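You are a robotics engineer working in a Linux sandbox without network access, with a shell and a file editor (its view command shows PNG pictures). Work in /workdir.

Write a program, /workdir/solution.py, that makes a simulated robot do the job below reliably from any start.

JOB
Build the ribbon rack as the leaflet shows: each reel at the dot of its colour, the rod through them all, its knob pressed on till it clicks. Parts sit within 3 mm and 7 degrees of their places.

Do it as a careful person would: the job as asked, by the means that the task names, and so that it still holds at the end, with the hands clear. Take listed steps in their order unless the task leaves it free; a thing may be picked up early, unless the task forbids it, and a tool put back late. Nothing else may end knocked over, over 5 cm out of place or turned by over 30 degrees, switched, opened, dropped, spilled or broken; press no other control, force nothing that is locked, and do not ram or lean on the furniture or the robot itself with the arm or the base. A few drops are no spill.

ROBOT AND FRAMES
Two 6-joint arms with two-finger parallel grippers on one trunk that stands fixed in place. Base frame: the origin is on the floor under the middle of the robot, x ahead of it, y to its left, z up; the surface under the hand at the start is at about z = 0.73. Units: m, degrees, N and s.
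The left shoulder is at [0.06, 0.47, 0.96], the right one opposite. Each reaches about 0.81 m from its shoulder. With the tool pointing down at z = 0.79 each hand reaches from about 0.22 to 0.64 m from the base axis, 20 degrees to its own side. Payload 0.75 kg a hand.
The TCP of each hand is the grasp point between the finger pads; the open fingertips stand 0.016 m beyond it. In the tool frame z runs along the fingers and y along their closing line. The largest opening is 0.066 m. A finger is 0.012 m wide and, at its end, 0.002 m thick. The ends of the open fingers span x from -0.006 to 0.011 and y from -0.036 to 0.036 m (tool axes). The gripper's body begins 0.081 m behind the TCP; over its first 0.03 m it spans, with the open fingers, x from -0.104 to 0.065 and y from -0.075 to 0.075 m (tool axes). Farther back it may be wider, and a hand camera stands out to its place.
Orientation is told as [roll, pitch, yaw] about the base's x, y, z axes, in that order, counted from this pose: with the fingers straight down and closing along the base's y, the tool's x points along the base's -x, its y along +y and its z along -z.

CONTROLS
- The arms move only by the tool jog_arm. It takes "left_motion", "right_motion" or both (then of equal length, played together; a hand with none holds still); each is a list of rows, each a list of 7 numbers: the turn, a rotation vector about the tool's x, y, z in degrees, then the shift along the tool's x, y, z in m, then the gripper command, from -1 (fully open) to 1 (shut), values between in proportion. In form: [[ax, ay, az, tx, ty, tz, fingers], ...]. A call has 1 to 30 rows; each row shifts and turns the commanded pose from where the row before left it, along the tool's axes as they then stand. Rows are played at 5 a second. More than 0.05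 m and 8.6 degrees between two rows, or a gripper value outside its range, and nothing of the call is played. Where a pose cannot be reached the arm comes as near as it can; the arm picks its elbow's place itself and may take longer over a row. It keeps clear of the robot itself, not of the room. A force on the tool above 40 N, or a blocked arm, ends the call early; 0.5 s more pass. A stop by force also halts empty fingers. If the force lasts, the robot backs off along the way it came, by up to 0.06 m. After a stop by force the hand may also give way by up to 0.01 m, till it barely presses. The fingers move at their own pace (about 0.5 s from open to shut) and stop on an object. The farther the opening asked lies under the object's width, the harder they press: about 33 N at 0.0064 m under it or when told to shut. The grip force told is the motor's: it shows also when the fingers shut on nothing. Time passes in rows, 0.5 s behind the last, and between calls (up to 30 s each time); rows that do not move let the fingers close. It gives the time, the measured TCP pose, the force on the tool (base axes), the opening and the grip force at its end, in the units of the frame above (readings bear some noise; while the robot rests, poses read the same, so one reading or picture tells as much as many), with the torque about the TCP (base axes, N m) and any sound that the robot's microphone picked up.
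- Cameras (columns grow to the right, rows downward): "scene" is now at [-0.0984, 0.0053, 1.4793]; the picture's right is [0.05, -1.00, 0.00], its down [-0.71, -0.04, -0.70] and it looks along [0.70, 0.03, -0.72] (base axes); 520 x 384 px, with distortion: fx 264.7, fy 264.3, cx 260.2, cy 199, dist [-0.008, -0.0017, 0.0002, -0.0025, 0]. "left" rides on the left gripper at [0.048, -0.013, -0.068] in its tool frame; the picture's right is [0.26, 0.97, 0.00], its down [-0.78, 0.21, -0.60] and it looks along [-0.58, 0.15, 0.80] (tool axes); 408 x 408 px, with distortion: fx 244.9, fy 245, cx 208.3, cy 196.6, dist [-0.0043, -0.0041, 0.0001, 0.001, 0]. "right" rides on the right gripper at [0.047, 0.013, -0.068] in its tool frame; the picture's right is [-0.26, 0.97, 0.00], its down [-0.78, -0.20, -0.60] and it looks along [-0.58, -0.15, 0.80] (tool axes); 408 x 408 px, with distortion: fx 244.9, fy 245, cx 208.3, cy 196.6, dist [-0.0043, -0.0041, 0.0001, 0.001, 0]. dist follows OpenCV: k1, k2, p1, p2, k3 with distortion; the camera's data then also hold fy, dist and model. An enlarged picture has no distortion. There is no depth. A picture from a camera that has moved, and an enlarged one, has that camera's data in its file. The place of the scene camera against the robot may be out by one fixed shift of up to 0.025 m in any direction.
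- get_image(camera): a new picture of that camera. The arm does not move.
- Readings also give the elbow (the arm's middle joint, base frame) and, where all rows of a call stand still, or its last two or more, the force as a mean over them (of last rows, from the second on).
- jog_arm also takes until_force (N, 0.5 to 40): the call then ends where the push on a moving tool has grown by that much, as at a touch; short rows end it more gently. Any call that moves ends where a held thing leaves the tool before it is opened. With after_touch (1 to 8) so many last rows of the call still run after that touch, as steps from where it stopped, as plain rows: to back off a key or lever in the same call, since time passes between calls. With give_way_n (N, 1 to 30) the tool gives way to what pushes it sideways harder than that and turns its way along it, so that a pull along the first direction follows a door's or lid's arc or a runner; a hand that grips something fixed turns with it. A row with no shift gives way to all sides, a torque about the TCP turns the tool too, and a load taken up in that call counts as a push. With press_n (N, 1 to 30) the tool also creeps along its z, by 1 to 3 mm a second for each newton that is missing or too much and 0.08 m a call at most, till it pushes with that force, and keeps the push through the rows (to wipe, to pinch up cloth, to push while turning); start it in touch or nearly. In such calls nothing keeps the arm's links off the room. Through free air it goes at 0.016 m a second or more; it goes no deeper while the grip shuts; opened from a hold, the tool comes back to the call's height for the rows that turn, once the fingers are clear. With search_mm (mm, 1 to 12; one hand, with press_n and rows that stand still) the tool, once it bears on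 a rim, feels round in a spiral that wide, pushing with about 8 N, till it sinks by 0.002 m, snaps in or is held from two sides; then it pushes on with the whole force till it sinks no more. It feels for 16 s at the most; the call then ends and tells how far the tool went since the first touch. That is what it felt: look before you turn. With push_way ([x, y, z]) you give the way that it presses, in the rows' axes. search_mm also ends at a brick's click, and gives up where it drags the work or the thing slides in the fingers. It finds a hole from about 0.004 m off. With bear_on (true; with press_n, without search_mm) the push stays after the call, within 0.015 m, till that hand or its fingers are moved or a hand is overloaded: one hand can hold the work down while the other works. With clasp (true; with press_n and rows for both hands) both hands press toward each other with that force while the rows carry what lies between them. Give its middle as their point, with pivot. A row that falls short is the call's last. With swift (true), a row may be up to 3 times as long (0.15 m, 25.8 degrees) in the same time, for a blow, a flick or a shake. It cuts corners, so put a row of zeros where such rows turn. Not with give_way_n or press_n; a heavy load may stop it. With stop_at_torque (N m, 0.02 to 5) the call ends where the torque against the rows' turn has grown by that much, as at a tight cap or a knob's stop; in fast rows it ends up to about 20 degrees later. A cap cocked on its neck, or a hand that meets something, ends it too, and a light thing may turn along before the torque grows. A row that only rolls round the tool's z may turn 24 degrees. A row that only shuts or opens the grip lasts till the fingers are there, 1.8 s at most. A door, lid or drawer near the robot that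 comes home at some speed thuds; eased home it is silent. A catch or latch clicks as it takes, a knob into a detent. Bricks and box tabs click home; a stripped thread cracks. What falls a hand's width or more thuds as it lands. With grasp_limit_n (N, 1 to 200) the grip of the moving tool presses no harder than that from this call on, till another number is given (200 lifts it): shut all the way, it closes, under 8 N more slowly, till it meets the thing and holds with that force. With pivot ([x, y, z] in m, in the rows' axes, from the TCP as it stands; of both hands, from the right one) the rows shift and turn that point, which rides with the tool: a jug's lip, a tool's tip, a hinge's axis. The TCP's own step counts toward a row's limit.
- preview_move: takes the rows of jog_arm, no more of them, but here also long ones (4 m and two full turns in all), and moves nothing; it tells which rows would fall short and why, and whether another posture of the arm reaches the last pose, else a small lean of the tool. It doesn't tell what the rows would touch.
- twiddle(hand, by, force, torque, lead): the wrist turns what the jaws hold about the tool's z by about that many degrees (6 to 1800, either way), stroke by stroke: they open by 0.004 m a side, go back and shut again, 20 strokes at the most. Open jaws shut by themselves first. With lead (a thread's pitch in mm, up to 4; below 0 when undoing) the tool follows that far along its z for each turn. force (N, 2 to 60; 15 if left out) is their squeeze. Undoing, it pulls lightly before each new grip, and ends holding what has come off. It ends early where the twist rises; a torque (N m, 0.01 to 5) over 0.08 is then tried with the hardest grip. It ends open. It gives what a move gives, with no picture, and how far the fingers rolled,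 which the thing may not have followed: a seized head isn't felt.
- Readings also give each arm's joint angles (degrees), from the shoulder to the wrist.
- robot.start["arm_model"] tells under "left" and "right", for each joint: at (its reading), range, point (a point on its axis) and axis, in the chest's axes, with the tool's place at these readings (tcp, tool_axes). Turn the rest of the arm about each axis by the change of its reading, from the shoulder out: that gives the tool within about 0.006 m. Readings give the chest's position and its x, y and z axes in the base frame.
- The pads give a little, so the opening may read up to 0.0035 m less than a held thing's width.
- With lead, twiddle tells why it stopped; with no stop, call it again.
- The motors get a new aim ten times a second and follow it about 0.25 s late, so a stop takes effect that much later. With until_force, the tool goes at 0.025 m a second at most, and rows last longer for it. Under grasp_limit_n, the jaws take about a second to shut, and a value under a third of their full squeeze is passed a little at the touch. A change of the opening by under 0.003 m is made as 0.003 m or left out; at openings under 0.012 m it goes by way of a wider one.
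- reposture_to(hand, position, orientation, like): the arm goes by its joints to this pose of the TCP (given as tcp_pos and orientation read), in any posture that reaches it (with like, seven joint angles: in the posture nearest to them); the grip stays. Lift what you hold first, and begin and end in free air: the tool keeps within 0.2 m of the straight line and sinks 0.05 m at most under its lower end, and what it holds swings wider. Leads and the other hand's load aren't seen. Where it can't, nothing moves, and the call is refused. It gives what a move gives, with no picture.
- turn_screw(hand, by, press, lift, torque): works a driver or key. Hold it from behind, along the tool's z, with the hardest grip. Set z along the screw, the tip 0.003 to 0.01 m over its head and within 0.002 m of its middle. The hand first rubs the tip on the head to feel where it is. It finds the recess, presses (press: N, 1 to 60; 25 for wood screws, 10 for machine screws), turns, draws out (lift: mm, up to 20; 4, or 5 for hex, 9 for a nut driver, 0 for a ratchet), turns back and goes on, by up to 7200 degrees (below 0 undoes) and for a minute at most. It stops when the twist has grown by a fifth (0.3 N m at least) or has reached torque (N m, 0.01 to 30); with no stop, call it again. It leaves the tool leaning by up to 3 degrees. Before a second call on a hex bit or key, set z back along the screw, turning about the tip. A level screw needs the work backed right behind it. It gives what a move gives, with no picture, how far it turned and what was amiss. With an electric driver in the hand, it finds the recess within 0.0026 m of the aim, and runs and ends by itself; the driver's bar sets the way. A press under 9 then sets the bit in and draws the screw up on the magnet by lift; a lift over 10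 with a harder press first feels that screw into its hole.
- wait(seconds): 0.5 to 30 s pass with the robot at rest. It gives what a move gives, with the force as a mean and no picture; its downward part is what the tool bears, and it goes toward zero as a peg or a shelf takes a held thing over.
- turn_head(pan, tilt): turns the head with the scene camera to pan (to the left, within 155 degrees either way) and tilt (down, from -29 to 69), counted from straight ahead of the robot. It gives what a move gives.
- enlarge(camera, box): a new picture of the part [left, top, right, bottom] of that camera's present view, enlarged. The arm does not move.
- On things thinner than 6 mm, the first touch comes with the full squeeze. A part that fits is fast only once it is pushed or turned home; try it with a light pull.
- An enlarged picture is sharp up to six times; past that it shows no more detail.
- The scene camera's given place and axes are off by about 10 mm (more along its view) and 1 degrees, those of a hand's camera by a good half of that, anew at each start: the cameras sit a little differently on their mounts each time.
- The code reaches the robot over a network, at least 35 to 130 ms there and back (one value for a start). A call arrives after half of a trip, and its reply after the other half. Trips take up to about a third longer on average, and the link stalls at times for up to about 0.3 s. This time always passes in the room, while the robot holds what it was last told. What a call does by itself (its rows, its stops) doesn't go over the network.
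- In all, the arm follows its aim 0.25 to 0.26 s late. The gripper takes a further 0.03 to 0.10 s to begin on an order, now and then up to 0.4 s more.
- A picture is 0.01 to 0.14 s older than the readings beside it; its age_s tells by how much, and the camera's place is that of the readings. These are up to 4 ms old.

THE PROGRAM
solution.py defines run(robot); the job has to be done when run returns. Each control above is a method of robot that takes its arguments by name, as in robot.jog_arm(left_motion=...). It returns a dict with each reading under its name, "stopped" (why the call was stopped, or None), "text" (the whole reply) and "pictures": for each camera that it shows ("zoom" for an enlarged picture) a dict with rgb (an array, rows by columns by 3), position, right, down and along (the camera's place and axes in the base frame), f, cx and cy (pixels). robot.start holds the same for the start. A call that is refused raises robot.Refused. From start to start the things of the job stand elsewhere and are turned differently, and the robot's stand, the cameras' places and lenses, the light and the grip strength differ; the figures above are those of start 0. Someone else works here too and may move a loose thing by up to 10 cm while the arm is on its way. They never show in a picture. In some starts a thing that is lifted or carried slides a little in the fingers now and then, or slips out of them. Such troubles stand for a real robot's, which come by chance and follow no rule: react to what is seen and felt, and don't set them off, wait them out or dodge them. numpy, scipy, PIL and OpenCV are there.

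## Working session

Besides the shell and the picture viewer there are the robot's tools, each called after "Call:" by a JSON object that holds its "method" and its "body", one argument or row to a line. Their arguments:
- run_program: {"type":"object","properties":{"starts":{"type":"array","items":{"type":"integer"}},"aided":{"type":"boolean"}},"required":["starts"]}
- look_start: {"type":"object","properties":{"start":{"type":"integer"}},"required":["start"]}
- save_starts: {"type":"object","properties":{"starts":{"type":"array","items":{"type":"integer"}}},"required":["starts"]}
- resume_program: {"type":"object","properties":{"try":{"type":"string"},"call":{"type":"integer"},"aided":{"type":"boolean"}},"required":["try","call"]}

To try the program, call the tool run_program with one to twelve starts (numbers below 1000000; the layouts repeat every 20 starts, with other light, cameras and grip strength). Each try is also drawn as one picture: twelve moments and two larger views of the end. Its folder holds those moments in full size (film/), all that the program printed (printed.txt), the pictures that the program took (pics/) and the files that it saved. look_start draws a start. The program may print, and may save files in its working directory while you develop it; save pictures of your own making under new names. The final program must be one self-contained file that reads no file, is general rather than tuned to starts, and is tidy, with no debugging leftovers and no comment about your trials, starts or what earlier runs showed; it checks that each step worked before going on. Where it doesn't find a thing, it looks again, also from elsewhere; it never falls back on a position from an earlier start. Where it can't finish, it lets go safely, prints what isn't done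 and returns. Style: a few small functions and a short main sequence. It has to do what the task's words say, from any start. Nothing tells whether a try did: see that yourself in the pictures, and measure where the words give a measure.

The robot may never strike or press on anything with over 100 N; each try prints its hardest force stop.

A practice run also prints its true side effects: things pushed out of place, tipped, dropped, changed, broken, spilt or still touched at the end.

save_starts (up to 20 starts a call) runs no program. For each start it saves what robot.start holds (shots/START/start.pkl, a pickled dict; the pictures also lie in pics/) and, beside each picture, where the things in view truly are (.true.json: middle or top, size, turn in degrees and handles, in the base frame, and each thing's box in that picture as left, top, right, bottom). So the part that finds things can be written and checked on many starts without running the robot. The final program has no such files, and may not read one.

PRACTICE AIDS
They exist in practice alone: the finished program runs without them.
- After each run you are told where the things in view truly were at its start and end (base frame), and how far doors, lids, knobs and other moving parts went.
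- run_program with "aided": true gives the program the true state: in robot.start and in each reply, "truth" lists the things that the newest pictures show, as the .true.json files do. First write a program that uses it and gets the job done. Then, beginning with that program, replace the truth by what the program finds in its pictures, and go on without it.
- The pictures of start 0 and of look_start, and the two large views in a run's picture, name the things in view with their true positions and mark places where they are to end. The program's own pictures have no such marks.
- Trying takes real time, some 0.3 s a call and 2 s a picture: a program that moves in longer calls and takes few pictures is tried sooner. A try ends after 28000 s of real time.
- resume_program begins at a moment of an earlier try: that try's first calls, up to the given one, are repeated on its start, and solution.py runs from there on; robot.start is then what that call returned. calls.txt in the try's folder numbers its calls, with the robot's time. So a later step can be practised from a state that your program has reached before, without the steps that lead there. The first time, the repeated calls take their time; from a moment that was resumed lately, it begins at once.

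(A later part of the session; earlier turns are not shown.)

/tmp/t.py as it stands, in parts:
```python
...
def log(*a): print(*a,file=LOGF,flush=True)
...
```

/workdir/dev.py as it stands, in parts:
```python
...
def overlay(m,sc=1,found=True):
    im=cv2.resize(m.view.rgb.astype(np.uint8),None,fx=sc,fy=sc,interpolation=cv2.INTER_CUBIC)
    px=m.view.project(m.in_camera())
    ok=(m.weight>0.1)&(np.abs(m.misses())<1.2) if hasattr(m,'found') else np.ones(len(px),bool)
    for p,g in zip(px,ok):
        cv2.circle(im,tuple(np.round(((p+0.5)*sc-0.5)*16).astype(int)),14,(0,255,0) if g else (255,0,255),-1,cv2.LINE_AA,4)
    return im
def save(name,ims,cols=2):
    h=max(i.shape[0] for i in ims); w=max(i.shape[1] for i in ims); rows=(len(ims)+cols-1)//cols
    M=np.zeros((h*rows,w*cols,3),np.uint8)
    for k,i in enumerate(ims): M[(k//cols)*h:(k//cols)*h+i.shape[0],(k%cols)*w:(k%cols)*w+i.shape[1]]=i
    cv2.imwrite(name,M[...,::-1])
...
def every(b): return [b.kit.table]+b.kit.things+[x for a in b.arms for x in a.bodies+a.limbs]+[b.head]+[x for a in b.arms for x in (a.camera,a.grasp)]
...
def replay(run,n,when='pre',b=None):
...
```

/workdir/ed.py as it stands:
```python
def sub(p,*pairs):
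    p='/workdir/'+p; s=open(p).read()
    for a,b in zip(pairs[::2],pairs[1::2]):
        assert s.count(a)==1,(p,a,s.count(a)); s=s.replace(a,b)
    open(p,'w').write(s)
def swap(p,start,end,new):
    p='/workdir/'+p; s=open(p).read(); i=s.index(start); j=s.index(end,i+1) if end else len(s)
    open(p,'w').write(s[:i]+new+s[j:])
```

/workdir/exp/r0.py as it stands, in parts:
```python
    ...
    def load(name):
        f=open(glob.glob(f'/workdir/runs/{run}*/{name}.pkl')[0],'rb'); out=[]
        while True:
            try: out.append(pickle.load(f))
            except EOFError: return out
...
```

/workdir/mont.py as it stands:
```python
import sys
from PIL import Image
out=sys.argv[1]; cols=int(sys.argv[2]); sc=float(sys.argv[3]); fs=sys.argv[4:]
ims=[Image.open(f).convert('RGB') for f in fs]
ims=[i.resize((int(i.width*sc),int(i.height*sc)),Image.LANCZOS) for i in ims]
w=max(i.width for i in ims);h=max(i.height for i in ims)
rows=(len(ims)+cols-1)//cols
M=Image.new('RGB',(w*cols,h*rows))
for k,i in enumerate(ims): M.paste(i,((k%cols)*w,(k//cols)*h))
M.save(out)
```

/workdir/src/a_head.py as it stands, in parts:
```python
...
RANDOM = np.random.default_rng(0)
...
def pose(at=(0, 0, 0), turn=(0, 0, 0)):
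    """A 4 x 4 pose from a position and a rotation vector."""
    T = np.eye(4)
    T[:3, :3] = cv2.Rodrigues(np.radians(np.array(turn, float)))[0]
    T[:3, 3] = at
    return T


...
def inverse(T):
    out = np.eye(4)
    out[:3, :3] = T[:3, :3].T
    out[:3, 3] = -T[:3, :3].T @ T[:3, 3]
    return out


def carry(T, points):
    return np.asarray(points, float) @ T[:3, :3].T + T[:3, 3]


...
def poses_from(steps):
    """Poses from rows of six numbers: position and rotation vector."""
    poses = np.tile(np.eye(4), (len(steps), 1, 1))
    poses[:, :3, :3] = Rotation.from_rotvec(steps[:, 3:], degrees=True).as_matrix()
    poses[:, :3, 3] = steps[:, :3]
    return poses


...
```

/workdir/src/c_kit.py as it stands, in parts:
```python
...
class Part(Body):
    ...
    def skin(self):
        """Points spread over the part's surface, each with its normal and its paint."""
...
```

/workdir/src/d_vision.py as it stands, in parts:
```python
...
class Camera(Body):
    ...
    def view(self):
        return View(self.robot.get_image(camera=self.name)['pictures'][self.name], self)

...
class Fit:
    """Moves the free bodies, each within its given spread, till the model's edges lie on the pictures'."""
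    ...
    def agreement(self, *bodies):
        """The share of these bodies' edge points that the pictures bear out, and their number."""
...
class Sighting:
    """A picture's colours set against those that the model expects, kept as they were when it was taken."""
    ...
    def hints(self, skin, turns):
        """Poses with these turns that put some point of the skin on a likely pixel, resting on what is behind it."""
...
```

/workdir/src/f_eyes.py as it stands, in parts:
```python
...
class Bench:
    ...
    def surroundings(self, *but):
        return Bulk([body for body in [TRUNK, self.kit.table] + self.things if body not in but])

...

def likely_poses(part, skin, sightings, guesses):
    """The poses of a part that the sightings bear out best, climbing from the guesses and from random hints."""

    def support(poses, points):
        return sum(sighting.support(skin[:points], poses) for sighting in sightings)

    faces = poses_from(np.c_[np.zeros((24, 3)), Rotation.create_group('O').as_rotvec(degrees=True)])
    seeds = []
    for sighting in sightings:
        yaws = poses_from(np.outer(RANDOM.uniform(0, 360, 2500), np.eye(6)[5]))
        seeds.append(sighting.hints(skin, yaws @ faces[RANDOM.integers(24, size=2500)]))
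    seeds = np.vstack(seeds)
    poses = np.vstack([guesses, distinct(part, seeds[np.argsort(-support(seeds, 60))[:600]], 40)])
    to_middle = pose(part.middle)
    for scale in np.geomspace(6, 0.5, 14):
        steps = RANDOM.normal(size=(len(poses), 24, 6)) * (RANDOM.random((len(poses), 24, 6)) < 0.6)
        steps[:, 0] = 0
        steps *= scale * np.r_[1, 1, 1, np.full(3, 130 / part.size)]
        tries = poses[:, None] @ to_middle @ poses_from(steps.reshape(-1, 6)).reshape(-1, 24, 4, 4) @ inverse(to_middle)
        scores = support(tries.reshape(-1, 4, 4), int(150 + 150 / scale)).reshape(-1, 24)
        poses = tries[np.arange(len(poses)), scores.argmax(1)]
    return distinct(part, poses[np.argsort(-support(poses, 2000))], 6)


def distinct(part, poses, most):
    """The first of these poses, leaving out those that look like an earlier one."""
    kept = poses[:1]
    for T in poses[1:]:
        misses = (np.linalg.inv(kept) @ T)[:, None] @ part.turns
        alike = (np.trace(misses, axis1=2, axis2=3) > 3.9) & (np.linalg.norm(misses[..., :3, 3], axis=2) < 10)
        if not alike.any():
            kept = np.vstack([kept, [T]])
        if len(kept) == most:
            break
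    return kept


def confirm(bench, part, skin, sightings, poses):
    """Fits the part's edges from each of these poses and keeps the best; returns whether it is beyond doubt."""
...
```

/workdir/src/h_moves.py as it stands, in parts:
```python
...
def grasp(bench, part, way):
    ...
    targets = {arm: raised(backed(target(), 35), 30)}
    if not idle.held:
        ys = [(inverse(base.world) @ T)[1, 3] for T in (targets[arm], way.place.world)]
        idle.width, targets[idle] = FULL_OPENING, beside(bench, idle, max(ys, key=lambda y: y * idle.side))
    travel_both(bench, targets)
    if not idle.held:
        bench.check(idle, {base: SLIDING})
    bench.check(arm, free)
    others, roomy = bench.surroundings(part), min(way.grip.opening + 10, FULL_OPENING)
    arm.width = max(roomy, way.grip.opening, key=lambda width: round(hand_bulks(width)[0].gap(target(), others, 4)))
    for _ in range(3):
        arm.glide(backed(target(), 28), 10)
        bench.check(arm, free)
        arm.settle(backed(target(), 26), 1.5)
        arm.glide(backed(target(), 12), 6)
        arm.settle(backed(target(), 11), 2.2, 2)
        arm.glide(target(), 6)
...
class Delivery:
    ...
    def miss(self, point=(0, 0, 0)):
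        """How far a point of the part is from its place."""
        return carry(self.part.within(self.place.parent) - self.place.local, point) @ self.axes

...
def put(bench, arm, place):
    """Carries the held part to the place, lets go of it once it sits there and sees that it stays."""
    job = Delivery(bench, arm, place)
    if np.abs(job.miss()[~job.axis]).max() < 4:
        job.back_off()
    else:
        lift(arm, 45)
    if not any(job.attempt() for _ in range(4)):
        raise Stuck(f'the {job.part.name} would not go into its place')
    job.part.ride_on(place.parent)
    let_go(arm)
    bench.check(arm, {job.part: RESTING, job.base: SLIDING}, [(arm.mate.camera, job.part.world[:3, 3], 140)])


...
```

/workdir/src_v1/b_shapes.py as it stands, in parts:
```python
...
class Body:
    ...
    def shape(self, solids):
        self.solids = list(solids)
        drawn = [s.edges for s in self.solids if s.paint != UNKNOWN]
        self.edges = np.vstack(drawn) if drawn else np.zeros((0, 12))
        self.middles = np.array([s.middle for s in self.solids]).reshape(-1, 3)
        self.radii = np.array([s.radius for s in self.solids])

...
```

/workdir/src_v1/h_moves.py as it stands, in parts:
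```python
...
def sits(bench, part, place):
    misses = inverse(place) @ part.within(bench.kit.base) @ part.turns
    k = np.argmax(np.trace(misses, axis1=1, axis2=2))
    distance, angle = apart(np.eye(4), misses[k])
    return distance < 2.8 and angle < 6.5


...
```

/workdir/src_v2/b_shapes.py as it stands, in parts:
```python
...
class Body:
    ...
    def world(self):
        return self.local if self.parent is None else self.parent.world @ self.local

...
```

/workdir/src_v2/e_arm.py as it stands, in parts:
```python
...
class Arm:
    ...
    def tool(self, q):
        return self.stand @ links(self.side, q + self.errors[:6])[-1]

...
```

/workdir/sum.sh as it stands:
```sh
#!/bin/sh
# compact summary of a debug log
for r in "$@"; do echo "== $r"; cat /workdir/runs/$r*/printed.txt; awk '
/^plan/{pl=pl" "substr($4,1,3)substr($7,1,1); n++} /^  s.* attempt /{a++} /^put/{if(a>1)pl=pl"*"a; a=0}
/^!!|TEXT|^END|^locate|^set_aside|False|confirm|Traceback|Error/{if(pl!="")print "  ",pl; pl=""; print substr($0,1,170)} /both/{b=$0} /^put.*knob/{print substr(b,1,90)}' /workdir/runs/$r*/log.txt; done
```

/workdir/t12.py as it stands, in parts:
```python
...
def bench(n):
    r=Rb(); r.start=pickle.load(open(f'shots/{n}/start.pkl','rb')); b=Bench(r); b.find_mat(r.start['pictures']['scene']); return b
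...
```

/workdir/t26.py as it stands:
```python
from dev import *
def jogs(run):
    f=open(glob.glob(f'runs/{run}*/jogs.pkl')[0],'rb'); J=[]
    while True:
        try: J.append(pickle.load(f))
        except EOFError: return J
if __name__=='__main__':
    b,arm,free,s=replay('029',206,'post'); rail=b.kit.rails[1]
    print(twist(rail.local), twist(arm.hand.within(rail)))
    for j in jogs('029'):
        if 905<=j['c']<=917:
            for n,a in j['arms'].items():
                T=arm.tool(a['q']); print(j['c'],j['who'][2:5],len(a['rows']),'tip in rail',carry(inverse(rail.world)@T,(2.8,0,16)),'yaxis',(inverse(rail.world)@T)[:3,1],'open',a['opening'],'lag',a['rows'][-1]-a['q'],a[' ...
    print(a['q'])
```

Call:
{"method": "run_program", "body": {
  "starts": [41,23],
  "aided": true
}}

```text
start 41: the program ran to its end; ended at 1232 s after 1036 calls; force stops 0; side effects: none; picture: runs/031_start41/film.png
truly, at the start (base frame, m): ribbon rack base middle [0.501, 0.017, 0.759], turned 76.0 degrees; rack end middle [0.346, -0.265, 0.766], turned -90.0 degrees; rack end middle [0.346, -0.355, 0.766], turned -90.0 degrees; rack divider middle [0.51, -0.214, 0.766], turned -90.0 degrees; rack divider middle [0.511, -0.262, 0.766], turned -90.0 degrees; rack divider middle [0.511, -0.31, 0.766], turned -90.0 degrees; rack divider middle [0.511, -0.358, 0.766], turned -90.0 degrees; rack divider middle [0.511, -0.406, 0.766], turned -90.0 degrees; ribbon reel middle [0.373, 0.29, 0.767], turned 0.0 degrees; ribbon reel middle [0.498, 0.216, 0.767], turned 0.0 degrees; ribbon reel middle [0.373, 0.365, 0.767], turned 0.0 degrees; ribbon reel middle [0.498, 0.366, 0.767], turned 0.0 degrees; ribbon reel middle [0.373, 0.215, 0.767],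 turned 0.0 degrees; ribbon reel middle [0.498, 0.291, 0.767], turned 0.0 degrees; reel rod middle [0.364, -0.016, 0.755], turned -180.0 degrees; guide rail middle [0.317, -0.015, 0.75], turned -90.0 degrees
truly, at the end (base frame, m): ribbon rack base middle [0.503, 0.015, 0.759], turned 76.0 degrees; rack end middle [0.348, -0.266, 0.766], turned -90.0 degrees; rack end middle [0.348, -0.356, 0.766], turned -90.0 degrees; rack divider middle [0.512, -0.216, 0.766], turned -90.0 degrees; rack divider middle [0.513, -0.264, 0.766], turned -90.0 degrees; rack divider middle [0.513, -0.312, 0.766], turned -90.0 degrees; rack divider middle [0.513, -0.36, 0.766], turned -90.0 degrees; rack divider middle [0.513, -0.408, 0.766], turned -90.0 degrees; ribbon reel middle [0.375, 0.289, 0.767], turned 0.0 degrees; ribbon reel middle [0.5, 0.214, 0.767], turned 0.0 degrees; ribbon reel middle [0.375, 0.364, 0.767], turned 0.0 degrees; ribbon reel middle [0.5, 0.364, 0.767], turned 0.0 degrees; ribbon reel middle [0.375, 0.214, 0.767], turned 0.0 degrees; ribbon reel middle [0.5, 0.289, 0.767], turned 0.0 degrees; reel rod middle [0.366, -0.017, 0.755], turned -180.0 degrees; guide rail middle [0.319, -0.016, 0.75], turned -90.0 degrees
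Stopped: the base keeps going astray. Not in place: 2 x end, 5 x divider, 6 x reel, 1 x rod, 1 x knob, 2 x rail

start 23: the program ran to its end; ended at 2584 s after 1940 calls; force stops 1, the hardest at 40 N; side effects: none; picture: runs/031_start23/film.png
truly, at the start (base frame, m): ribbon rack base middle [0.547, -0.148, 0.759], turned 88.0 degrees; rack end middle [0.392, -0.369, 0.766], turned -90.0 degrees; rack end middle [0.392, -0.459, 0.766], turned -90.0 degrees; rack divider middle [0.557, -0.319, 0.766], turned -90.0 degrees; rack divider middle [0.557, -0.367, 0.766], turned -90.0 degrees; rack divider middle [0.557, -0.415, 0.766], turned -90.0 degrees; rack divider middle [0.557, -0.463, 0.766], turned -90.0 degrees; rack divider middle [0.557, -0.511, 0.766], turned -90.0 degrees; ribbon reel middle [0.422, 0.186, 0.767], turned 0.0 degrees; ribbon reel middle [0.547, 0.111, 0.767], turned 0.0 degrees; ribbon reel middle [0.422, 0.261, 0.767], turned 0.0 degrees; ribbon reel middle [0.547, 0.261, 0.767], turned 0.0 degrees; ribbon reel middle [0.422, 0.111, 0.767], turned 0.0 degrees; ribbon reel middle [0.547, 0.186, 0.767], turned 0.0 degrees; reel rod middle [0.411, -0.12, 0.755], turned 180.0 degrees; guide rail middle [0.364, -0.119, 0.75], turned -90.0 degrees
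truly, at the end (base frame, m): ribbon rack base middle [0.522, -0.135, 0.759], turned 90.0 degrees; rack end middle [0.523, -0.032, 0.786], turned -90.0 degrees; rack end middle [0.522, -0.237, 0.786], turned -90.0 degrees; rack divider middle [0.523, -0.067, 0.786], turned -90.0 degrees; rack divider middle [0.523, -0.1, 0.786], turned -90.0 degrees; rack divider middle [0.523, -0.134, 0.786], turned -90.0 degrees; rack divider middle [0.523, -0.168, 0.786], turned -91.0 degrees; rack divider middle [0.522, -0.203, 0.786], turned -91.0 degrees; ribbon reel middle [0.522, -0.218, 0.799], turned -1.0 degrees; ribbon reel middle [0.523, -0.186, 0.799], turned 180.0 degrees; ribbon reel middle [0.521, -0.151, 0.799], turned 0.0 degrees; ribbon reel middle [0.522, -0.118, 0.799], turned -1.0 degrees; ribbon reel middle [0.524, -0.083, 0.799], turned 180.0 degrees; ribbon reel middle [0.524, -0.047, 0.799], turned 0.0 degrees; reel rod middle [0.495, -0.06, 0.815], turned 110.0 degrees; guide rail middle [0.365, -0.118, 0.75], turned -90.0 degrees
Stopped: the rod keeps going astray. Not in place: 1 x rod, 1 x knob, 2 x rail
```

```bash
cd /workdir; ./sum.sh 031 032; grep -h 'colour_costs c\|match_reels' runs/03[12]*/log.txt
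```

```text
== 031
Stopped: the rod keeps going astray. Not in place: 1 x rod, 1 x knob, 2 x rail
Stopped: the base keeps going astray. Not in place: 2 x end, 5 x divider, 6 x reel, 1 x rod, 1 x knob, 2 x rail
!! grasp c78 93s Missing base
!! draw_base c78 93s Missing base
!! grasp c121 146s Missing base
!! draw_base c121 146s Missing base
!! grasp c162 198s Missing base
!! draw_base c162 198s Missing base
!! grasp c206 250s Missing base
!! draw_base c206 250s Missing base
!! grasp c251 304s Missing base
!! draw_base c251 304s Missing base
!! grasp c292 354s Missing base
!! draw_base c292 354s Missing base
!! grasp c333 406s Missing base
!! draw_base c333 406s Missing base
!! grasp c373 455s Missing base
!! draw_base c373 455s Missing base
!! grasp c417 508s Missing base
!! draw_base c417 508s Missing base
!! grasp c462 562s Missing base
!! draw_base c462 562s Missing base
!! grasp c509 616s Missing base
!! draw_base c509 616s Missing base
!! grasp c545 664s Missing base
!! draw_base c545 664s Missing base
!! grasp c585 715s Missing base
!! draw_base c585 715s Missing base
!! grasp c623 765s Missing base
!! draw_base c623 765s Missing base
!! grasp c668 816s Missing base
!! draw_base c668 816s Missing base
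!! grasp c702 864s Missing base
!! draw_base c702 864s Missing base
!! grasp c736 910s Missing base
!! draw_base c736 910s Missing base
!! grasp c773 959s Missing base
!! draw_base c773 959s Missing base
    endr endr divr divr divr*2 divr divr*2 reel reer*3 reel reer reel reer reel reer reer reel*3 rodr
   TEXT 1556 stopped in row 21 (right hand): the force on the tool passed its limit at 40 N (the readings are from after the stop); the commanded pose is now the measured
!! put c1574 2096s Missing rod
  s285 confirm 2116s True (0.51 243) mat [ 55.8  45.5  70.0 -87.5 148.0 -22.9] [524.4 -77.3 809.0]
locate_part c1587 2116s rod mat [ 55.8  45.5  70.0 -87.5 148.0 -22.9] world middle [524.4 -77.3 809.0]
    rodr
!! grasp c1591 2124s Missing rod
  s291 confirm 2143s False (0.43 271) mat [ 61.3  48.9  79.1 -89.7 141.9 -33.8] [529.8 -73.8 818.1]
  s295 confirm 2172s True (0.59 286) mat [ 50.4  51.2  78.8  30.4 -91.7  69.5] [518.9 -71.7 817.8]
locate_part c1613 2172s rod mat [ 50.4  51.2  78.8  30.4 -91.7  69.5] world middle [518.9 -71.7 817.8]
    rodr
!! grasp c1617 2184s Missing rod
  s301 confirm 2203s True (0.78 357) mat [ 44.6  52.1  86.3  23.8 -96.3  74.1] [513.1 -70.8 825.3]
locate_part c1628 2203s rod mat [ 44.6  52.1  86.3  23.8 -96.3  74.1] world middle [513.1 -70.8 825.3]
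    rodr
!! grasp c1632 2213s Missing rod
  s307 confirm 2232s True (0.76 344) mat [ 44.4  52.2  86.2  24.9 -97.6  73.9] [512.9 -70.8 825.2]
locate_part c1643 2232s rod mat [ 44.4  52.2  86.2  24.9 -97.6  73.9] world middle [512.9 -70.8 825.2]
    rodr
!! grasp c1647 2241s Missing rod
  s313 confirm 2260s True (0.75 353) mat [ 44.7  52.0  86.3  18.7 -90.3  74.0] [513.2 -70.9 825.3]
locate_part c1658 2260s rod mat [ 44.7  52.0  86.3  18.7 -90.3  74.0] world middle [513.2 -70.9 825.3]
    rodr
!! grasp c1662 2269s Missing rod
  s319 confirm 2288s True (0.77 342) mat [ 44.7  52.0  86.4  21.5 -93.7  74.0] [513.2 -70.9 825.4]
locate_part c1673 2288s rod mat [ 44.7  52.0  86.4  21.5 -93.7  74.0] world middle [513.2 -70.9 825.4]
    rodr
!! grasp c1679 2300s Missing rod
  s326 confirm 2318s True (0.74 368) mat [ 45.0  52.0  86.3  21.6 -93.6  74.1] [513.4 -70.9 825.3]
locate_part c1690 2318s rod mat [ 45.0  52.0  86.3  21.6 -93.6  74.1] world middle [513.4 -70.9 825.3]
    rodr
!! grasp c1694 2327s Missing rod
  s332 confirm 2346s True (0.74 359) mat [ 36.7  56.2  80.2  21.9 -94.2  74.1] [505.2 -66.8 819.2]
locate_part c1705 2346s rod mat [ 36.7  56.2  80.2  21.9 -94.2  74.1] world middle [505.2 -66.8 819.2]
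    rodr
!! grasp c1709 2356s Missing rod
  s338 confirm 2374s True (0.68 372) mat [ 31.9  58.8  76.6  12.9 -83.1  73.7] [500.3 -64.2 815.6]
locate_part c1720 2374s rod mat [ 31.9  58.8  76.6  12.9 -83.1  73.7] world middle [500.3 -64.2 815.6]
    rodr
!! grasp c1724 2384s Missing rod
  s344 confirm 2402s True (0.67 418) mat [ 24.1  62.9  70.5  15.4 -86.2  73.9] [492.5 -60.2 809.5]
locate_part c1735 2402s rod mat [ 24.1  62.9  70.5  15.4 -86.2  73.9] world middle [492.5 -60.2 809.5]
    rodr
!! grasp c1739 2412s Missing rod
  s350 confirm 2430s True (0.67 410) mat [ 25.0  62.5  71.3  14.4 -85.2  73.9] [493.4 -60.6 810.3]
locate_part c1750 2430s rod mat [ 25.0  62.5  71.3  14.4 -85.2  73.9] world middle [493.4 -60.6 810.3]
    rodr
!! grasp c1754 2440s Missing rod
  s356 confirm 2459s True (0.68 411) mat [ 25.4  62.3  71.6  14.3 -84.9  73.9] [493.8 -60.9 810.6]
locate_part c1765 2459s rod mat [ 25.4  62.3  71.6  14.3 -84.9  73.9] world middle [493.8 -60.9 810.6]
    rodr
!! grasp c1769 2468s Missing rod
  s362 confirm 2488s True (0.72 399) mat [ 33.6  58.0  77.9  14.2 -84.8  73.9] [502.0 -65.0 816.9]
locate_part c1780 2488s rod mat [ 33.6  58.0  77.9  14.2 -84.8  73.9] world middle [502.0 -65.0 816.9]
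    rodr
!! grasp c1784 2498s Missing rod
  s368 confirm 2516s True (0.71 382) mat [ 33.5  57.9  77.9   8.7 -77.9  73.4] [501.9 -65.1 816.9]
locate_part c1795 2516s rod mat [ 33.5  57.9  77.9   8.7 -77.9  73.4] world middle [501.9 -65.1 816.9]
    rodr
!! grasp c1799 2526s Missing rod
  s374 confirm 2545s True (0.71 380) mat [ 33.3  58.1  77.6   9.6 -79.0  73.5] [501.7 -64.9 816.6]
locate_part c1810 2545s rod mat [ 33.3  58.1  77.6   9.6 -79.0  73.5] world middle [501.7 -64.9 816.6]
    rodr
!! grasp c1814 2555s Missing rod
  s380 confirm 2574s True (0.75 357) mat [ 44.5  52.1  86.2   9.7 -79.0  73.4] [512.9 -70.8 825.2]
locate_part c1825 2574s rod mat [ 44.5  52.1  86.2   9.7 -79.0  73.4] world middle [512.9 -70.8 825.2]
    rodr
!! grasp c1829 2583s Missing rod
  s386 confirm 2602s True (0.75 356) mat [ 44.8  51.9  86.4  13.9 -84.4  73.7] [513.2 -71.0 825.4]
locate_part c1840 2602s rod mat [ 44.8  51.9  86.4  13.9 -84.4  73.7] world middle [513.2 -71.0 825.4]
    rodr
!! grasp c1846 2613s Missing rod
  s393 confirm 2631s True (0.69 372) mat [ 33.2  58.2  77.3 -81.1 123.2 -29.2] [501.6 -64.8 816.3]
locate_part c1857 2631s rod mat [ 33.2  58.2  77.3 -81.1 123.2 -29.2] world middle [501.6 -64.8 816.3]
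    rodr
!! grasp c1861 2641s Missing rod
  s399 confirm 2658s True (0.72 382) mat [ 33.5  58.1  77.7 -81.2 124.1 -30.2] [501.9 -65.0 816.7]
locate_part c1872 2658s rod mat [ 33.5  58.1  77.7 -81.2 124.1 -30.2] world middle [501.9 -65.0 816.7]
    rodr
!! grasp c1876 2668s Missing rod
  s405 confirm 2686s True (0.71 391) mat [ 33.5  58.0  77.7 -81.0 120.1 -26.4] [501.9 -65.0 816.7]
locate_part c1887 2686s rod mat [ 33.5  58.0  77.7 -81.0 120.1 -26.4] world middle [501.9 -65.0 816.7]
    rodr
!! grasp c1893 2698s Missing rod
  s412 confirm 2715s True (0.67 418) mat [ 26.3  61.9  72.0 -81.3 127.2 -33.6] [494.6 -61.2 811.0]
locate_part c1904 2715s rod mat [ 26.3  61.9  72.0 -81.3 127.2 -33.6] world middle [494.6 -61.2 811.0]
    rodr
!! grasp c1908 2725s Missing rod
  s418 confirm 2743s True (0.72 385) mat [ 33.6  57.9  77.8 -81.1 132.8 -39.8] [502.0 -65.1 816.8]
locate_part c1919 2743s rod mat [ 33.6  57.9  77.8 -81.1 132.8 -39.8] world middle [502.0 -65.1 816.8]
    rodr
!! grasp c1923 2752s Missing rod
  s424 confirm 2771s True (0.66 403) mat [ 26.3  61.8  72.2 -81.2 125.4 -31.8] [494.6 -61.3 811.2]
locate_part c1934 2771s rod mat [ 26.3  61.8  72.2 -81.2 125.4 -31.8] world middle [494.6 -61.3 811.2]
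    rodr
!! grasp c1938 2781s Missing rod
!! work c1938 2781s Stuck the rod keeps going astray
END c1940 2786s
!! grasp c67 81s Missing base
!! draw_base c67 81s Missing base
!! grasp c106 130s Missing base
!! draw_base c106 130s Missing base
!! grasp c151 182s Missing base
!! draw_base c151 182s Missing base
!! grasp c188 229s Missing base
!! draw_base c188 229s Missing base
!! grasp c231 280s Missing base
!! draw_base c231 280s Missing base
!! grasp c277 333s Missing base
!! draw_base c277 333s Missing base
!! grasp c321 385s Missing base
!! draw_base c321 385s Missing base
!! grasp c361 433s Missing base
!! draw_base c361 433s Missing base
!! grasp c406 489s Missing base
!! draw_base c406 489s Missing base
!! grasp c451 540s Missing base
!! draw_base c451 540s Missing base
!! grasp c490 588s Missing base
!! draw_base c490 588s Missing base
!! grasp c530 635s Missing base
!! draw_base c530 635s Missing base
!! grasp c572 684s Missing base
!! draw_base c572 684s Missing base
!! grasp c616 737s Missing base
!! draw_base c616 737s Missing base
!! grasp c656 784s Missing base
!! draw_base c656 784s Missing base
!! grasp c695 832s Missing base
!! draw_base c695 832s Missing base
!! grasp c740 887s Missing base
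!! draw_base c740 887s Missing base
!! grasp c783 939s Missing base
!! draw_base c783 939s Missing base
!! grasp c827 989s Missing base
!! draw_base c827 989s Missing base
!! grasp c863 1034s Missing base
!! draw_base c863 1034s Missing base
!! grasp c902 1078s Missing base
!! draw_base c902 1078s Missing base
!! grasp c950 1127s Missing base
!! draw_base c950 1127s Missing base
!! grasp c988 1171s Missing base
!! draw_base c988 1171s Missing base
!! grasp c1032 1220s Missing base
!! draw_base c1032 1220s Missing base
!! work c1032 1220s Stuck the base keeps going astray
END c1036 1225s
== 032
colour_costs c24 29s re0.20/0.54 pi0.12/0.36 ye0.32/0.32 bl0.32/0.70 pu0.20/0.63 gr0.28/0.52
colour_costs c39 47s pi0.33/0.12 pi0.05/0.37 pi0.33/0.11 bl0.25/0.70 pi0.34/0.10 ye0.15/0.43 pi0.34/0.10 gr0.24/0.56 pi0.35/0.07 re0.25/0.48 pi0.36/0.07 pu0.17/0.66
match_reels c39 47s [1, 3, 2, 5, 0, 4] True
colour_costs c24 29s re0.24/0.52 pi0.09/0.35 ye0.22/0.39 bl0.28/0.70 pu0.21/0.65 gr0.26/0.56
colour_costs c30 37s pi0.32/0.12 pi0.03/0.37 pi0.33/0.11 bl0.28/0.70 pi0.33/0.10 ye0.17/0.39 pi0.33/0.10 gr0.24/0.54 pi0.34/0.08 re0.26/0.47 pi0.34/0.08 pu0.19/0.63
match_reels c30 37s [1, 3, 2, 5, 0, 4] Truecat: '/workdir/runs/032*/printed.txt': No such file or directory
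awk: fatal: cannot open file `/workdir/runs/032*/log.txt' for reading: No such file or directory
```

```bash
cd /workdir && cat > sum.sh <<'E'
#!/bin/sh
# compact summary of debug logs
for r in "$@"; do for d in /workdir/runs/$r*; do echo "== $(basename $d)"; cat $d/printed.txt; awk '
/^plan/{pl=pl" "substr($4,1,3)substr($7,1,1); if($0~/-> mat/)pl=pl"m"} /^  s.* attempt /{a++} /^put/{if(a>1)pl=pl"*"a; a=0}
/^!!|TEXT|^END|^locate|^set_aside|False|Traceback|Error/&&!/^match/{if(pl!="")print "  ",pl; pl=""; k=$1 $2 $5 $6; if(++seen[k]<=3||$1=="END")print substr($0,1,150); else skipped++} END{if(skipped)print "(" skipped " repeats)"}' $d/log.txt | uniq | head -${N:-30}; done; done
E
sed -n 24,40p runs/031_start41/log.txt | cut -c1-150; grep -B12 -A8 'TEXT 1556' runs/031_start23/log.txt | cut -c1-190; cat > t29.py <<'E'
from t26 import *
def trace(run,shot,thing,c0,c1):
    b,arm,free,s=replay(run,shot,'post'); p=thing(b.kit)
    for j in jogs(run):
        if c0<=j['c']<=c1:
            for n,a in j['arms'].items():
                arm=getattr(b,n); T=arm.tool(a['q']); print(j['c'],n[0],j['who'][2:4],len(a['rows']),'tip',carry(inverse(p.world)@T,(2.8,0,16)).round(1),'open',round(a['opening'],1),'lag',(a['rows'][-1]-a['q']).round(1),a['force'])
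if __name__=='__main__': trace(sys.argv[1],int(sys.argv[2]),lambda k:eval(sys.argv[3]),int(sys.argv[4]),int(sys.argv[5]))
E
python3 t29.py 031_start41 12 k.base 36 50
```

```text
!! draw_base c67 81s Missing base
find_base c72 88s True [ 86.2  31.4 -14.6]
  s015 c75 grasp r 0.93 | hand 0.1/0.0 | base 0.2/0.1 (0.97 225)
  s016 c76 grasp l 0.97 | hand 0.5/0.3 | base 0.2/0.2 (0.97 375)
  s017 c78 grasp l 0.98 | hand 0.3/0.1 | base 0.2/0.0 (0.99 276)
  s018 c87 grasp l 0.96 | hand 0.2/0.1 | base 0.1/0.0 (0.96 256)
  s019 c96 grasp l 0.97 | hand 0.1/0.1 | base 0.1/0.0 (0.97 252)
!! grasp c106 130s Missing base
!! draw_base c106 130s Missing base
find_base c111 136s True [ 86.2  31.3 -14.6]
  s020 c114 grasp r 0.93 | hand 0.1/0.0 | base 0.2/0.1 (0.98 225)
  s021 c115 grasp l 0.96 | hand 0.7/0.3 | base 0.2/0.2 (0.96 364)
  s022 c117 grasp l 0.97 | hand 0.8/0.2 | base 0.1/0.0 (0.96 274)
  s023 c131 grasp l 0.97 | hand 0.5/0.1 | base 0.2/0.1 (0.96 266)
  s024 c142 grasp l 0.97 | hand 0.3/0.0 | base 0.0/0.0 (0.98 255)
!! grasp c151 182s Missing base
!! draw_base c151 182s Missing base
  s271 c1536 put l 0.66 | hand 0.3/0.5 | reel 1.9/1.0 (0.60 195) | base 0.3/0.1 (0.93 103)
put c1536 2011s [('reel', array([-0.7, -1.4, -0.2,  0.1, -0.3,  0.2]))] base [ 59.6 -16.5  -0.3]
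  s272 c1541 inspect r 0.90 | hand 0.9/0.4 | base 0.9/0.0 (0.94 97)
  s273 c1544 inspect l 0.88 | hand 1.0/0.1 | base 0.3/0.1 (0.95 470) | end 0.7/0.7 (0.80 158) | end 0.4/0.4 (0.77 205) | divider 0.2/0.0 (0.45 11) | divider 0.1/0.1 (0.70 10) | divider 0.4/0
inspect c1544 2020s ok
work c1544 2020s ok
plan c1544 2020s rod cost 11.9 right tilt 4 across 22 at [   0.0 -113.0    9.2] -> mat [-50.4  -0.5  16.0   0.0   0.0 180.0]
  s274 c1547 grasp l 0.88 | hand 0.8/0.1 | base 0.0/0.1 (0.99 106)
  s275 c1548 grasp r 0.82 | hand 1.6/0.6 | rod 0.4/0.1 (0.98 112) | base 0.3/0.0 (0.95 134)
  s276 c1550 grasp r 0.83 | hand 0.7/0.0 | rod 0.2/0.0 (0.98 111) | base 0.1/0.0 (0.96 105)
grasp c1554 2034s rod open 20.5 grip err [ 1.4 -0.0  0.3  0.0 -0.1  0.0]
  s277 c1555 take r 0.85 | hand 0.4/0.2 | rod 1.3/0.7 (0.88 94) | base 0.0/0.0 (1.00 71)
   TEXT 1556 stopped in row 21 (right hand): the force on the tool passed its limit at 40 N (the readings are from after the stop); the commanded pose is now the measured one
  s278 c1561 attempt r 0.79 | hand 1.3/0.3 | grasp 1.7/1.5 (0.17 270) | base 0.4/0.1 (1.00 95) miss [-2.5 -4.0 40.5 -0.3  0.0 -0.5]
  s279 c1564 lower_on_mat r 0.76 | hand 0.5/0.2 | grasp 0.7/1.2 (0.24 95) | base 0.2/0.1 (0.89 131) miss [-4.1 -3.5  9.6 -0.5 -0.3 -0.5]
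  s280 c1570 lower_on_mat r 0.72 | hand 0.4/0.0 | grasp 0.8/0.3 (0.07 86) | base 0.0/0.0 (0.90 131) miss [-0.4 -3.2 -1.8  0.5 -0.1 -0.0]
  s281 c1574 put r 0.73 | hand 0.8/0.2 | rod 0.5/0.6 (0.08 142) | base 0.1/0.0 (0.90 155)
!! put c1574 2096s Missing rod
  s282 c1579 locate_part r 0.85 | hand 2.4/0.2
  s283 c1583 locate_part l 0.83 | hand 1.5/0.2
  s284 c1587 locate_part l 0.80 | hand 0.3/0.1
37 l ['glide', 'settle'] 2 tip [-26.5  51.9  60. ] open 42.0 lag [ 0.4 -0.8  0.2  0.3  0.4 -0.2] [2.2, -2.0, -0.8]
38 l ['glide', 'settle'] 2 tip [-26.6  49.4  61.7] open 42.0 lag [ 0.3 -0.8 -0.2 -0.1  0.4 -0.4] [-0.8, 1.6, -0.3]
39 l ['glide', 'settle'] 2 tip [-27.   51.2  62. ] open 42.0 lag [ 0.3 -0.8  0.7  0.  -0.1 -0.3] [1.9, -2.2, -0.5]
40 l ['glide', 'settle'] 2 tip [-27.   50.7  61.2] open 42.0 lag [ 0.3 -0.8  0.6  0.3 -0.  -0.4] [3.3, -2.9, -1.3]
41 l ['glide', 'grasp'] 4 tip [-23.2  49.1  48.4] open 42.0 lag [-0.4  0.7 -0.3 -0.1  0.  -0.3] [-2.7, 1.6, 0.2]
42 l ['glide', 'settle'] 2 tip [-23.   51.1  47.1] open 42.0 lag [-0.3  0.7 -0.1  0.  -0.1 -0.3] [-1.7, 1.2, 0.7]
43 l ['glide', 'grasp'] 3 tip [-20.4  49.7  40.7] open 41.8 lag [-0.4  1.3 -0.6 -0.2 -0.3 -0. ] [-6.2, 5.1, 5.9]
44 l ['glide', 'settle'] 2 tip [-16.7  47.7  41.5] open 41.8 lag [-0.4  0.7  0.5 -0.2 -0.6  0.1] [-3.4, 3.0, 5.0]
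45 l ['glide', 'settle'] 3 tip [-13.8  50.4  40.1] open 41.8 lag [-0.   0.7  0.9 -0.   0.4  0.1] [1.1, -0.8, 3.8]
46 l ['glide', 'settle'] 3 tip [-13.4  50.3  39.7] open 41.8 lag [ 0.5  0.6  0.8  0.3  1.  -0.3] [5.5, -4.1, 5.6]
47 l ['glide', 'grasp'] 4 tip [-31.4  53.8  56.2] open 42.0 lag [ 0.5 -1.  -0.2 -0.2  0.3  0.1] [2.3, -2.0, -1.4]
49 l ['glide', 'settle'] 3 tip [-30.2  51.1  60.3] open 42.0 lag [ 0.2 -0.7 -0.4 -0.1 -0.6  0.3] [0.9, -0.4, -0.7]
50 l ['glide', 'settle'] 2 tip [-27.8  49.1  61.3] open 42.0 lag [-0.4 -0.7 -0.4  0.   0.2  0.1] [2.0, -2.1, -1.0]
```

```bash
cd /workdir && grep -A6 's301 confirm' runs/031_start23/log.txt | cut -c1-190; python3 mont.py pics/m1.png 1 0.85 runs/031_start23/s301* runs/031_start23/s424* ; python3 mont.py pics/m2.png 3 0.85 runs/031_start23/s30[23]* runs/031_start23/s426*; python3 -c "
import cv2,numpy as np
a=cv2.imread('pics/m1.png');b=cv2.imread('pics/m2.png');b=cv2.copyMakeBorder(b,0,0,0,max(0,a.shape[1]-b.shape[1]),0)[:,:a.shape[1]];cv2.imwrite('pics/m1.png',np.vstack([a,b]))"
```

```text
  s301 confirm 2203s True (0.78 357) mat [ 44.6  52.1  86.3  23.8 -96.3  74.1] [513.1 -70.8 825.3]
locate_part c1628 2203s rod mat [ 44.6  52.1  86.3  23.8 -96.3  74.1] world middle [513.1 -70.8 825.3]
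plan c1628 2203s rod cost 12.3 right tilt 4 across 22 at [   0.0 -113.0    9.2] -> mat [-50.4  -0.5  16.0   0.0   0.0 180.0]
  s302 c1631 grasp l 0.83 | hand 0.9/0.1 | base 0.1/0.0 (0.98 103)
  s303 c1632 grasp r 0.82 | hand 2.4/0.5 | rod 2.1/0.1 (0.34 116) | base 0.3/0.0 (0.96 170)
!! grasp c1632 2213s Missing rod
  s304 c1635 locate_part r 0.87 | hand 1.3/0.2
```

View /workdir/pics/m1.png

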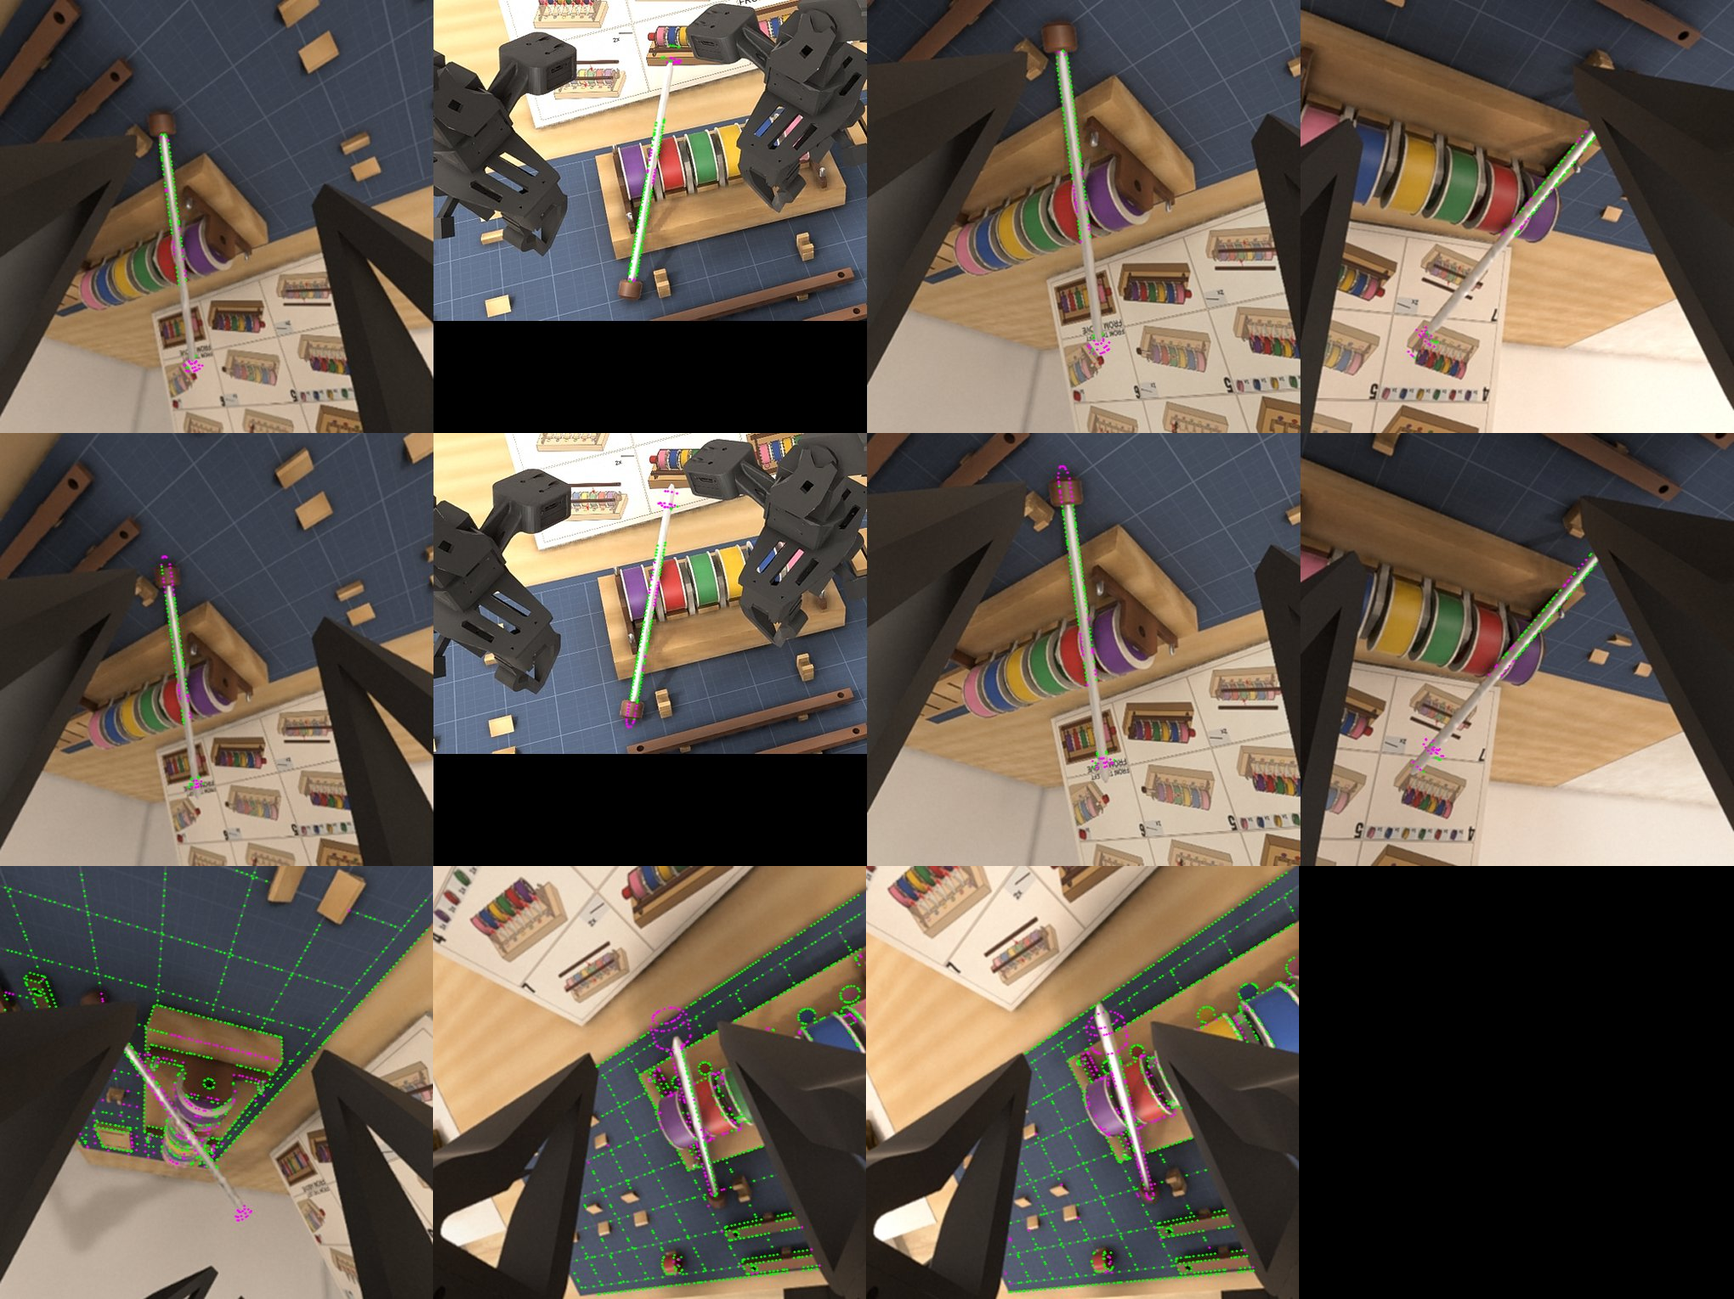

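```bash
cd /workdir && python3 - <<'E'
from ed import *
sub('src/h_moves.py','others, roomy = bench.surroundings(part),','others, roomy = bench.surroundings(),',
"    if np.abs(job.miss()[~job.axis]).max() < 4:","    if np.abs(job.miss()[~job.axis]).max() < 4 and job.part.sits(place, np.inf, 10):")
swap('src/f_eyes.py','def likely_poses','def distinct','''def likely_poses(part, skin, sightings, guesses):
    """The poses of a part that the sightings bear out best, from the guesses, from random hints and from their turnings."""
    to_middle, back = pose(part.middle), pose(-part.middle)
    faces = poses_from(np.c_[np.zeros((24, 3)), Rotation.create_group('O').as_rotvec(degrees=True)])

    def support(poses, points):
        return sum(sighting.support(skin[:points], poses) for sighting in sightings)

    def climb(poses):
        for scale in np.geomspace(6, 0.5, 14):
            steps = RANDOM.normal(size=(len(poses), 24, 6)) * (RANDOM.random((len(poses), 24, 6)) < 0.6)
            steps[:, 0] = 0
            steps *= scale * np.r_[1, 1, 1, np.full(3, 130 / part.size)]
            tries = poses[:, None] @ to_middle @ poses_from(steps.reshape(-1, 6)).reshape(-1, 24, 4, 4) @ back
            scores = support(tries.reshape(-1, 4, 4), int(150 + 150 / scale)).reshape(-1, 24)
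            poses = tries[np.arange(len(poses)), scores.argmax(1)]
        return poses[np.argsort(-support(poses, 2000))]

    yaws = poses_from(np.outer(RANDOM.uniform(0, 360, 2500), np.eye(6)[5]))
    seeds = np.vstack([sighting.hints(skin, yaws @ faces[RANDOM.integers(24, size=2500)]) for sighting in sightings])
    poses = climb(np.vstack([guesses, distinct(part, seeds[np.argsort(-support(seeds, 60))[:600]], 40)]))
    turnings = distinct(part, poses, 3)[:, None] @ to_middle @ faces @ back
    return distinct(part, climb(distinct(part, turnings.reshape(-1, 4, 4), 72)), 6)


''')
E
cat > t30.py <<'E'
from dev import *
import time
def finds(run):
    f=open(glob.glob(f'runs/{run}*/finds.pkl')[0],'rb'); J=[]
    while True:
        try: J.append(pickle.load(f))
        except EOFError: return J
def test(run,f,show=None):
    b=None; sight=[]; n=f['n']; poses=None; t=time.time()
    for k in (n-2,n-1):
        b,*_=replay(run,k,'post',b); part=every(b)[f['part']]
        if poses is None: skin=part.skin(); poses=part.world[None]
        sight+=[Sighting(v,b.bodies) for v in b.views[1:]]
        poses=likely_poses(part,skin,sight,poses)
    ok=confirm(b,part,skin,sight,poses); T=part.local
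    fit=Fit(b.views,b.bodies+[part],{part:[.01]*6},[part],(3,)); part.local=T
    mid=carry(part.world,part.middle); tr=[x for x in f['truth'] or () if part.name in x['name'].split()[-1]]
    x=min(tr,key=lambda x:np.linalg.norm(np.array(x['centre'])*1000-mid)) if tr else None
    print(run,n,part.name,ok,'%.2f %d'%fit.agreement(),mid.round(0),'y axis',part.world[:3,1].round(2),'truth',x and (x['centre'],x['yaw'],x['tilt']),'%.0fs'%(time.time()-t),flush=True)
    return [cv2.resize(overlay(m,2),None,fx=.5,fy=.5,interpolation=cv2.INTER_AREA) for m in fit.marks]
if __name__=='__main__':
    ims=[]
    for f in finds(sys.argv[1]):
        if len(sys.argv)<3 or str(f['n']) in sys.argv[2:]: ims+=(test(sys.argv[1],f)+[np.zeros((9,9,3),np.uint8)]*4)[:4]
    save('pics/m1.png',ims,4)
E
python3 t30.py 031_start23 285 301 424
```

```text
031_start23 285 rod True 0.00 12 [621. 145. 761.] y axis [-0.17  0.98  0.09] truth ([0.495, -0.06, 0.815], 110.0, 56) 7s
031_start23 301 rod True 0.85 421 [500. -64. 816.] y axis [ 0.73 -0.38  0.57] truth ([0.495, -0.06, 0.815], 110.0, 56) 8s
031_start23 424 rod True 0.84 394 [500. -64. 816.] y axis [ 0.73 -0.38  0.57] truth ([0.495, -0.06, 0.815], 110.0, 56) 8s
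```

```bash
cd /workdir && cat > t31.py <<'E'
from t30 import *
run=sys.argv[1]; f=[f for f in finds(run) if f['n']==int(sys.argv[2])][0]
b=None; sight=[]; n=f['n']; poses=None
for k in (n-2,n-1):
    b,*_=replay(run,k,'post',b); part=every(b)[f['part']]
    if poses is None: skin=part.skin(); poses=part.world[None]
    sight+=[Sighting(v,b.bodies) for v in b.views[1:]]
    poses=likely_poses(part,skin,sight,poses)
    print(k,[(carry(T,part.middle).round(0),round(float(sum(s.support(skin,T[None])[0] for s in sight)),2)) for T in poses])
for T in [*poses,b.kit.mat.world@f['local']]:
    part.local=inverse(part.parent.world)@T
    a=Fit(b.views,b.bodies+[part],{part:[4]*6},[part]).agreement()
    print(carry(part.world,part.middle).round(0),part.world[:3,1],'%.2f %d'%a,np.array([s.support(skin,part.world[None])[0] for s in sight]),'low',carry(part.local,part.corners)[:,2].min().round(1))
ims=[]
for s in sight:
    ims.append(s.view.rgb.astype(np.uint8)); 
for s in sight:
    ps=np.unique(skin[:,6]).astype(int); e=s.evidence[...,ps]; im=np.zeros(e.shape[:2]+(3,)); im[...,1]=np.maximum(e[...,0],0); im[...,0]=np.maximum(e[...,-1],0); im[...,2]=0.35*(e.max(2)<0)
    ims.append(cv2.resize((im*255).astype(np.uint8),None,fx=2,fy=2))
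save('pics/m1.png',[cv2.resize(i,None,fx=.65,fy=.65,interpolation=cv2.INTER_AREA) for i in ims],6)
E
python3 t31.py 031_start23 285
```

```text
283 [(array([619., 196., 746.]), 0.62), (array([625., 167., 743.]), 0.58), (array([618., 177., 746.]), 0.46), (array([616., 237., 745.]), 0.4), (array([617., 221., 746.]), 0.2), (array([623., 148., 744.]), 0.2)]
284 [(array([619., 190., 749.]), 0.63), (array([626., 186., 742.]), 0.49), (array([621., 162., 747.]), 0.49), (array([622., 147., 746.]), 0.45), (array([626., 202., 740.]), 0.04), (array([628., 142., 741.]), 0.03)]
[619. 190. 750.] [ 0.23 -0.96 -0.13] 0.46 104 [0.   0.   0.38 0.   0.   0.07] low -8.0
[625. 187. 741.] [-0.14  0.98  0.14] 0.18 72 [ 0.    0.    0.33  0.   -0.   -0.  ] low -25.8
[620. 162. 749.] [ 0.13 -0.99 -0.07] 0.47 172 [0.   0.   0.3  0.   0.03 0.01] low -1.2
[621. 145. 749.] [-0.17  0.98  0.09] 0.53 139 [0.   0.   0.27 0.   0.02 0.06] low -12.4
[626. 202. 740.] [-0.14 -0.01 -0.99] 0.00 9 [ 0.    0.    0.05  0.    0.   -0.01] low -119.6
[628. 142. 741.] [-0.1   0.04 -0.99] 0.00 9 [ 0.    0.    0.04  0.    0.   -0.  ] low -119.2
[521. -76. 810.] [-0.84  0.45 -0.3 ] 0.55 241 [ 0.27  0.32 -0.01  0.    0.33 -0.11] low 32.2
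```

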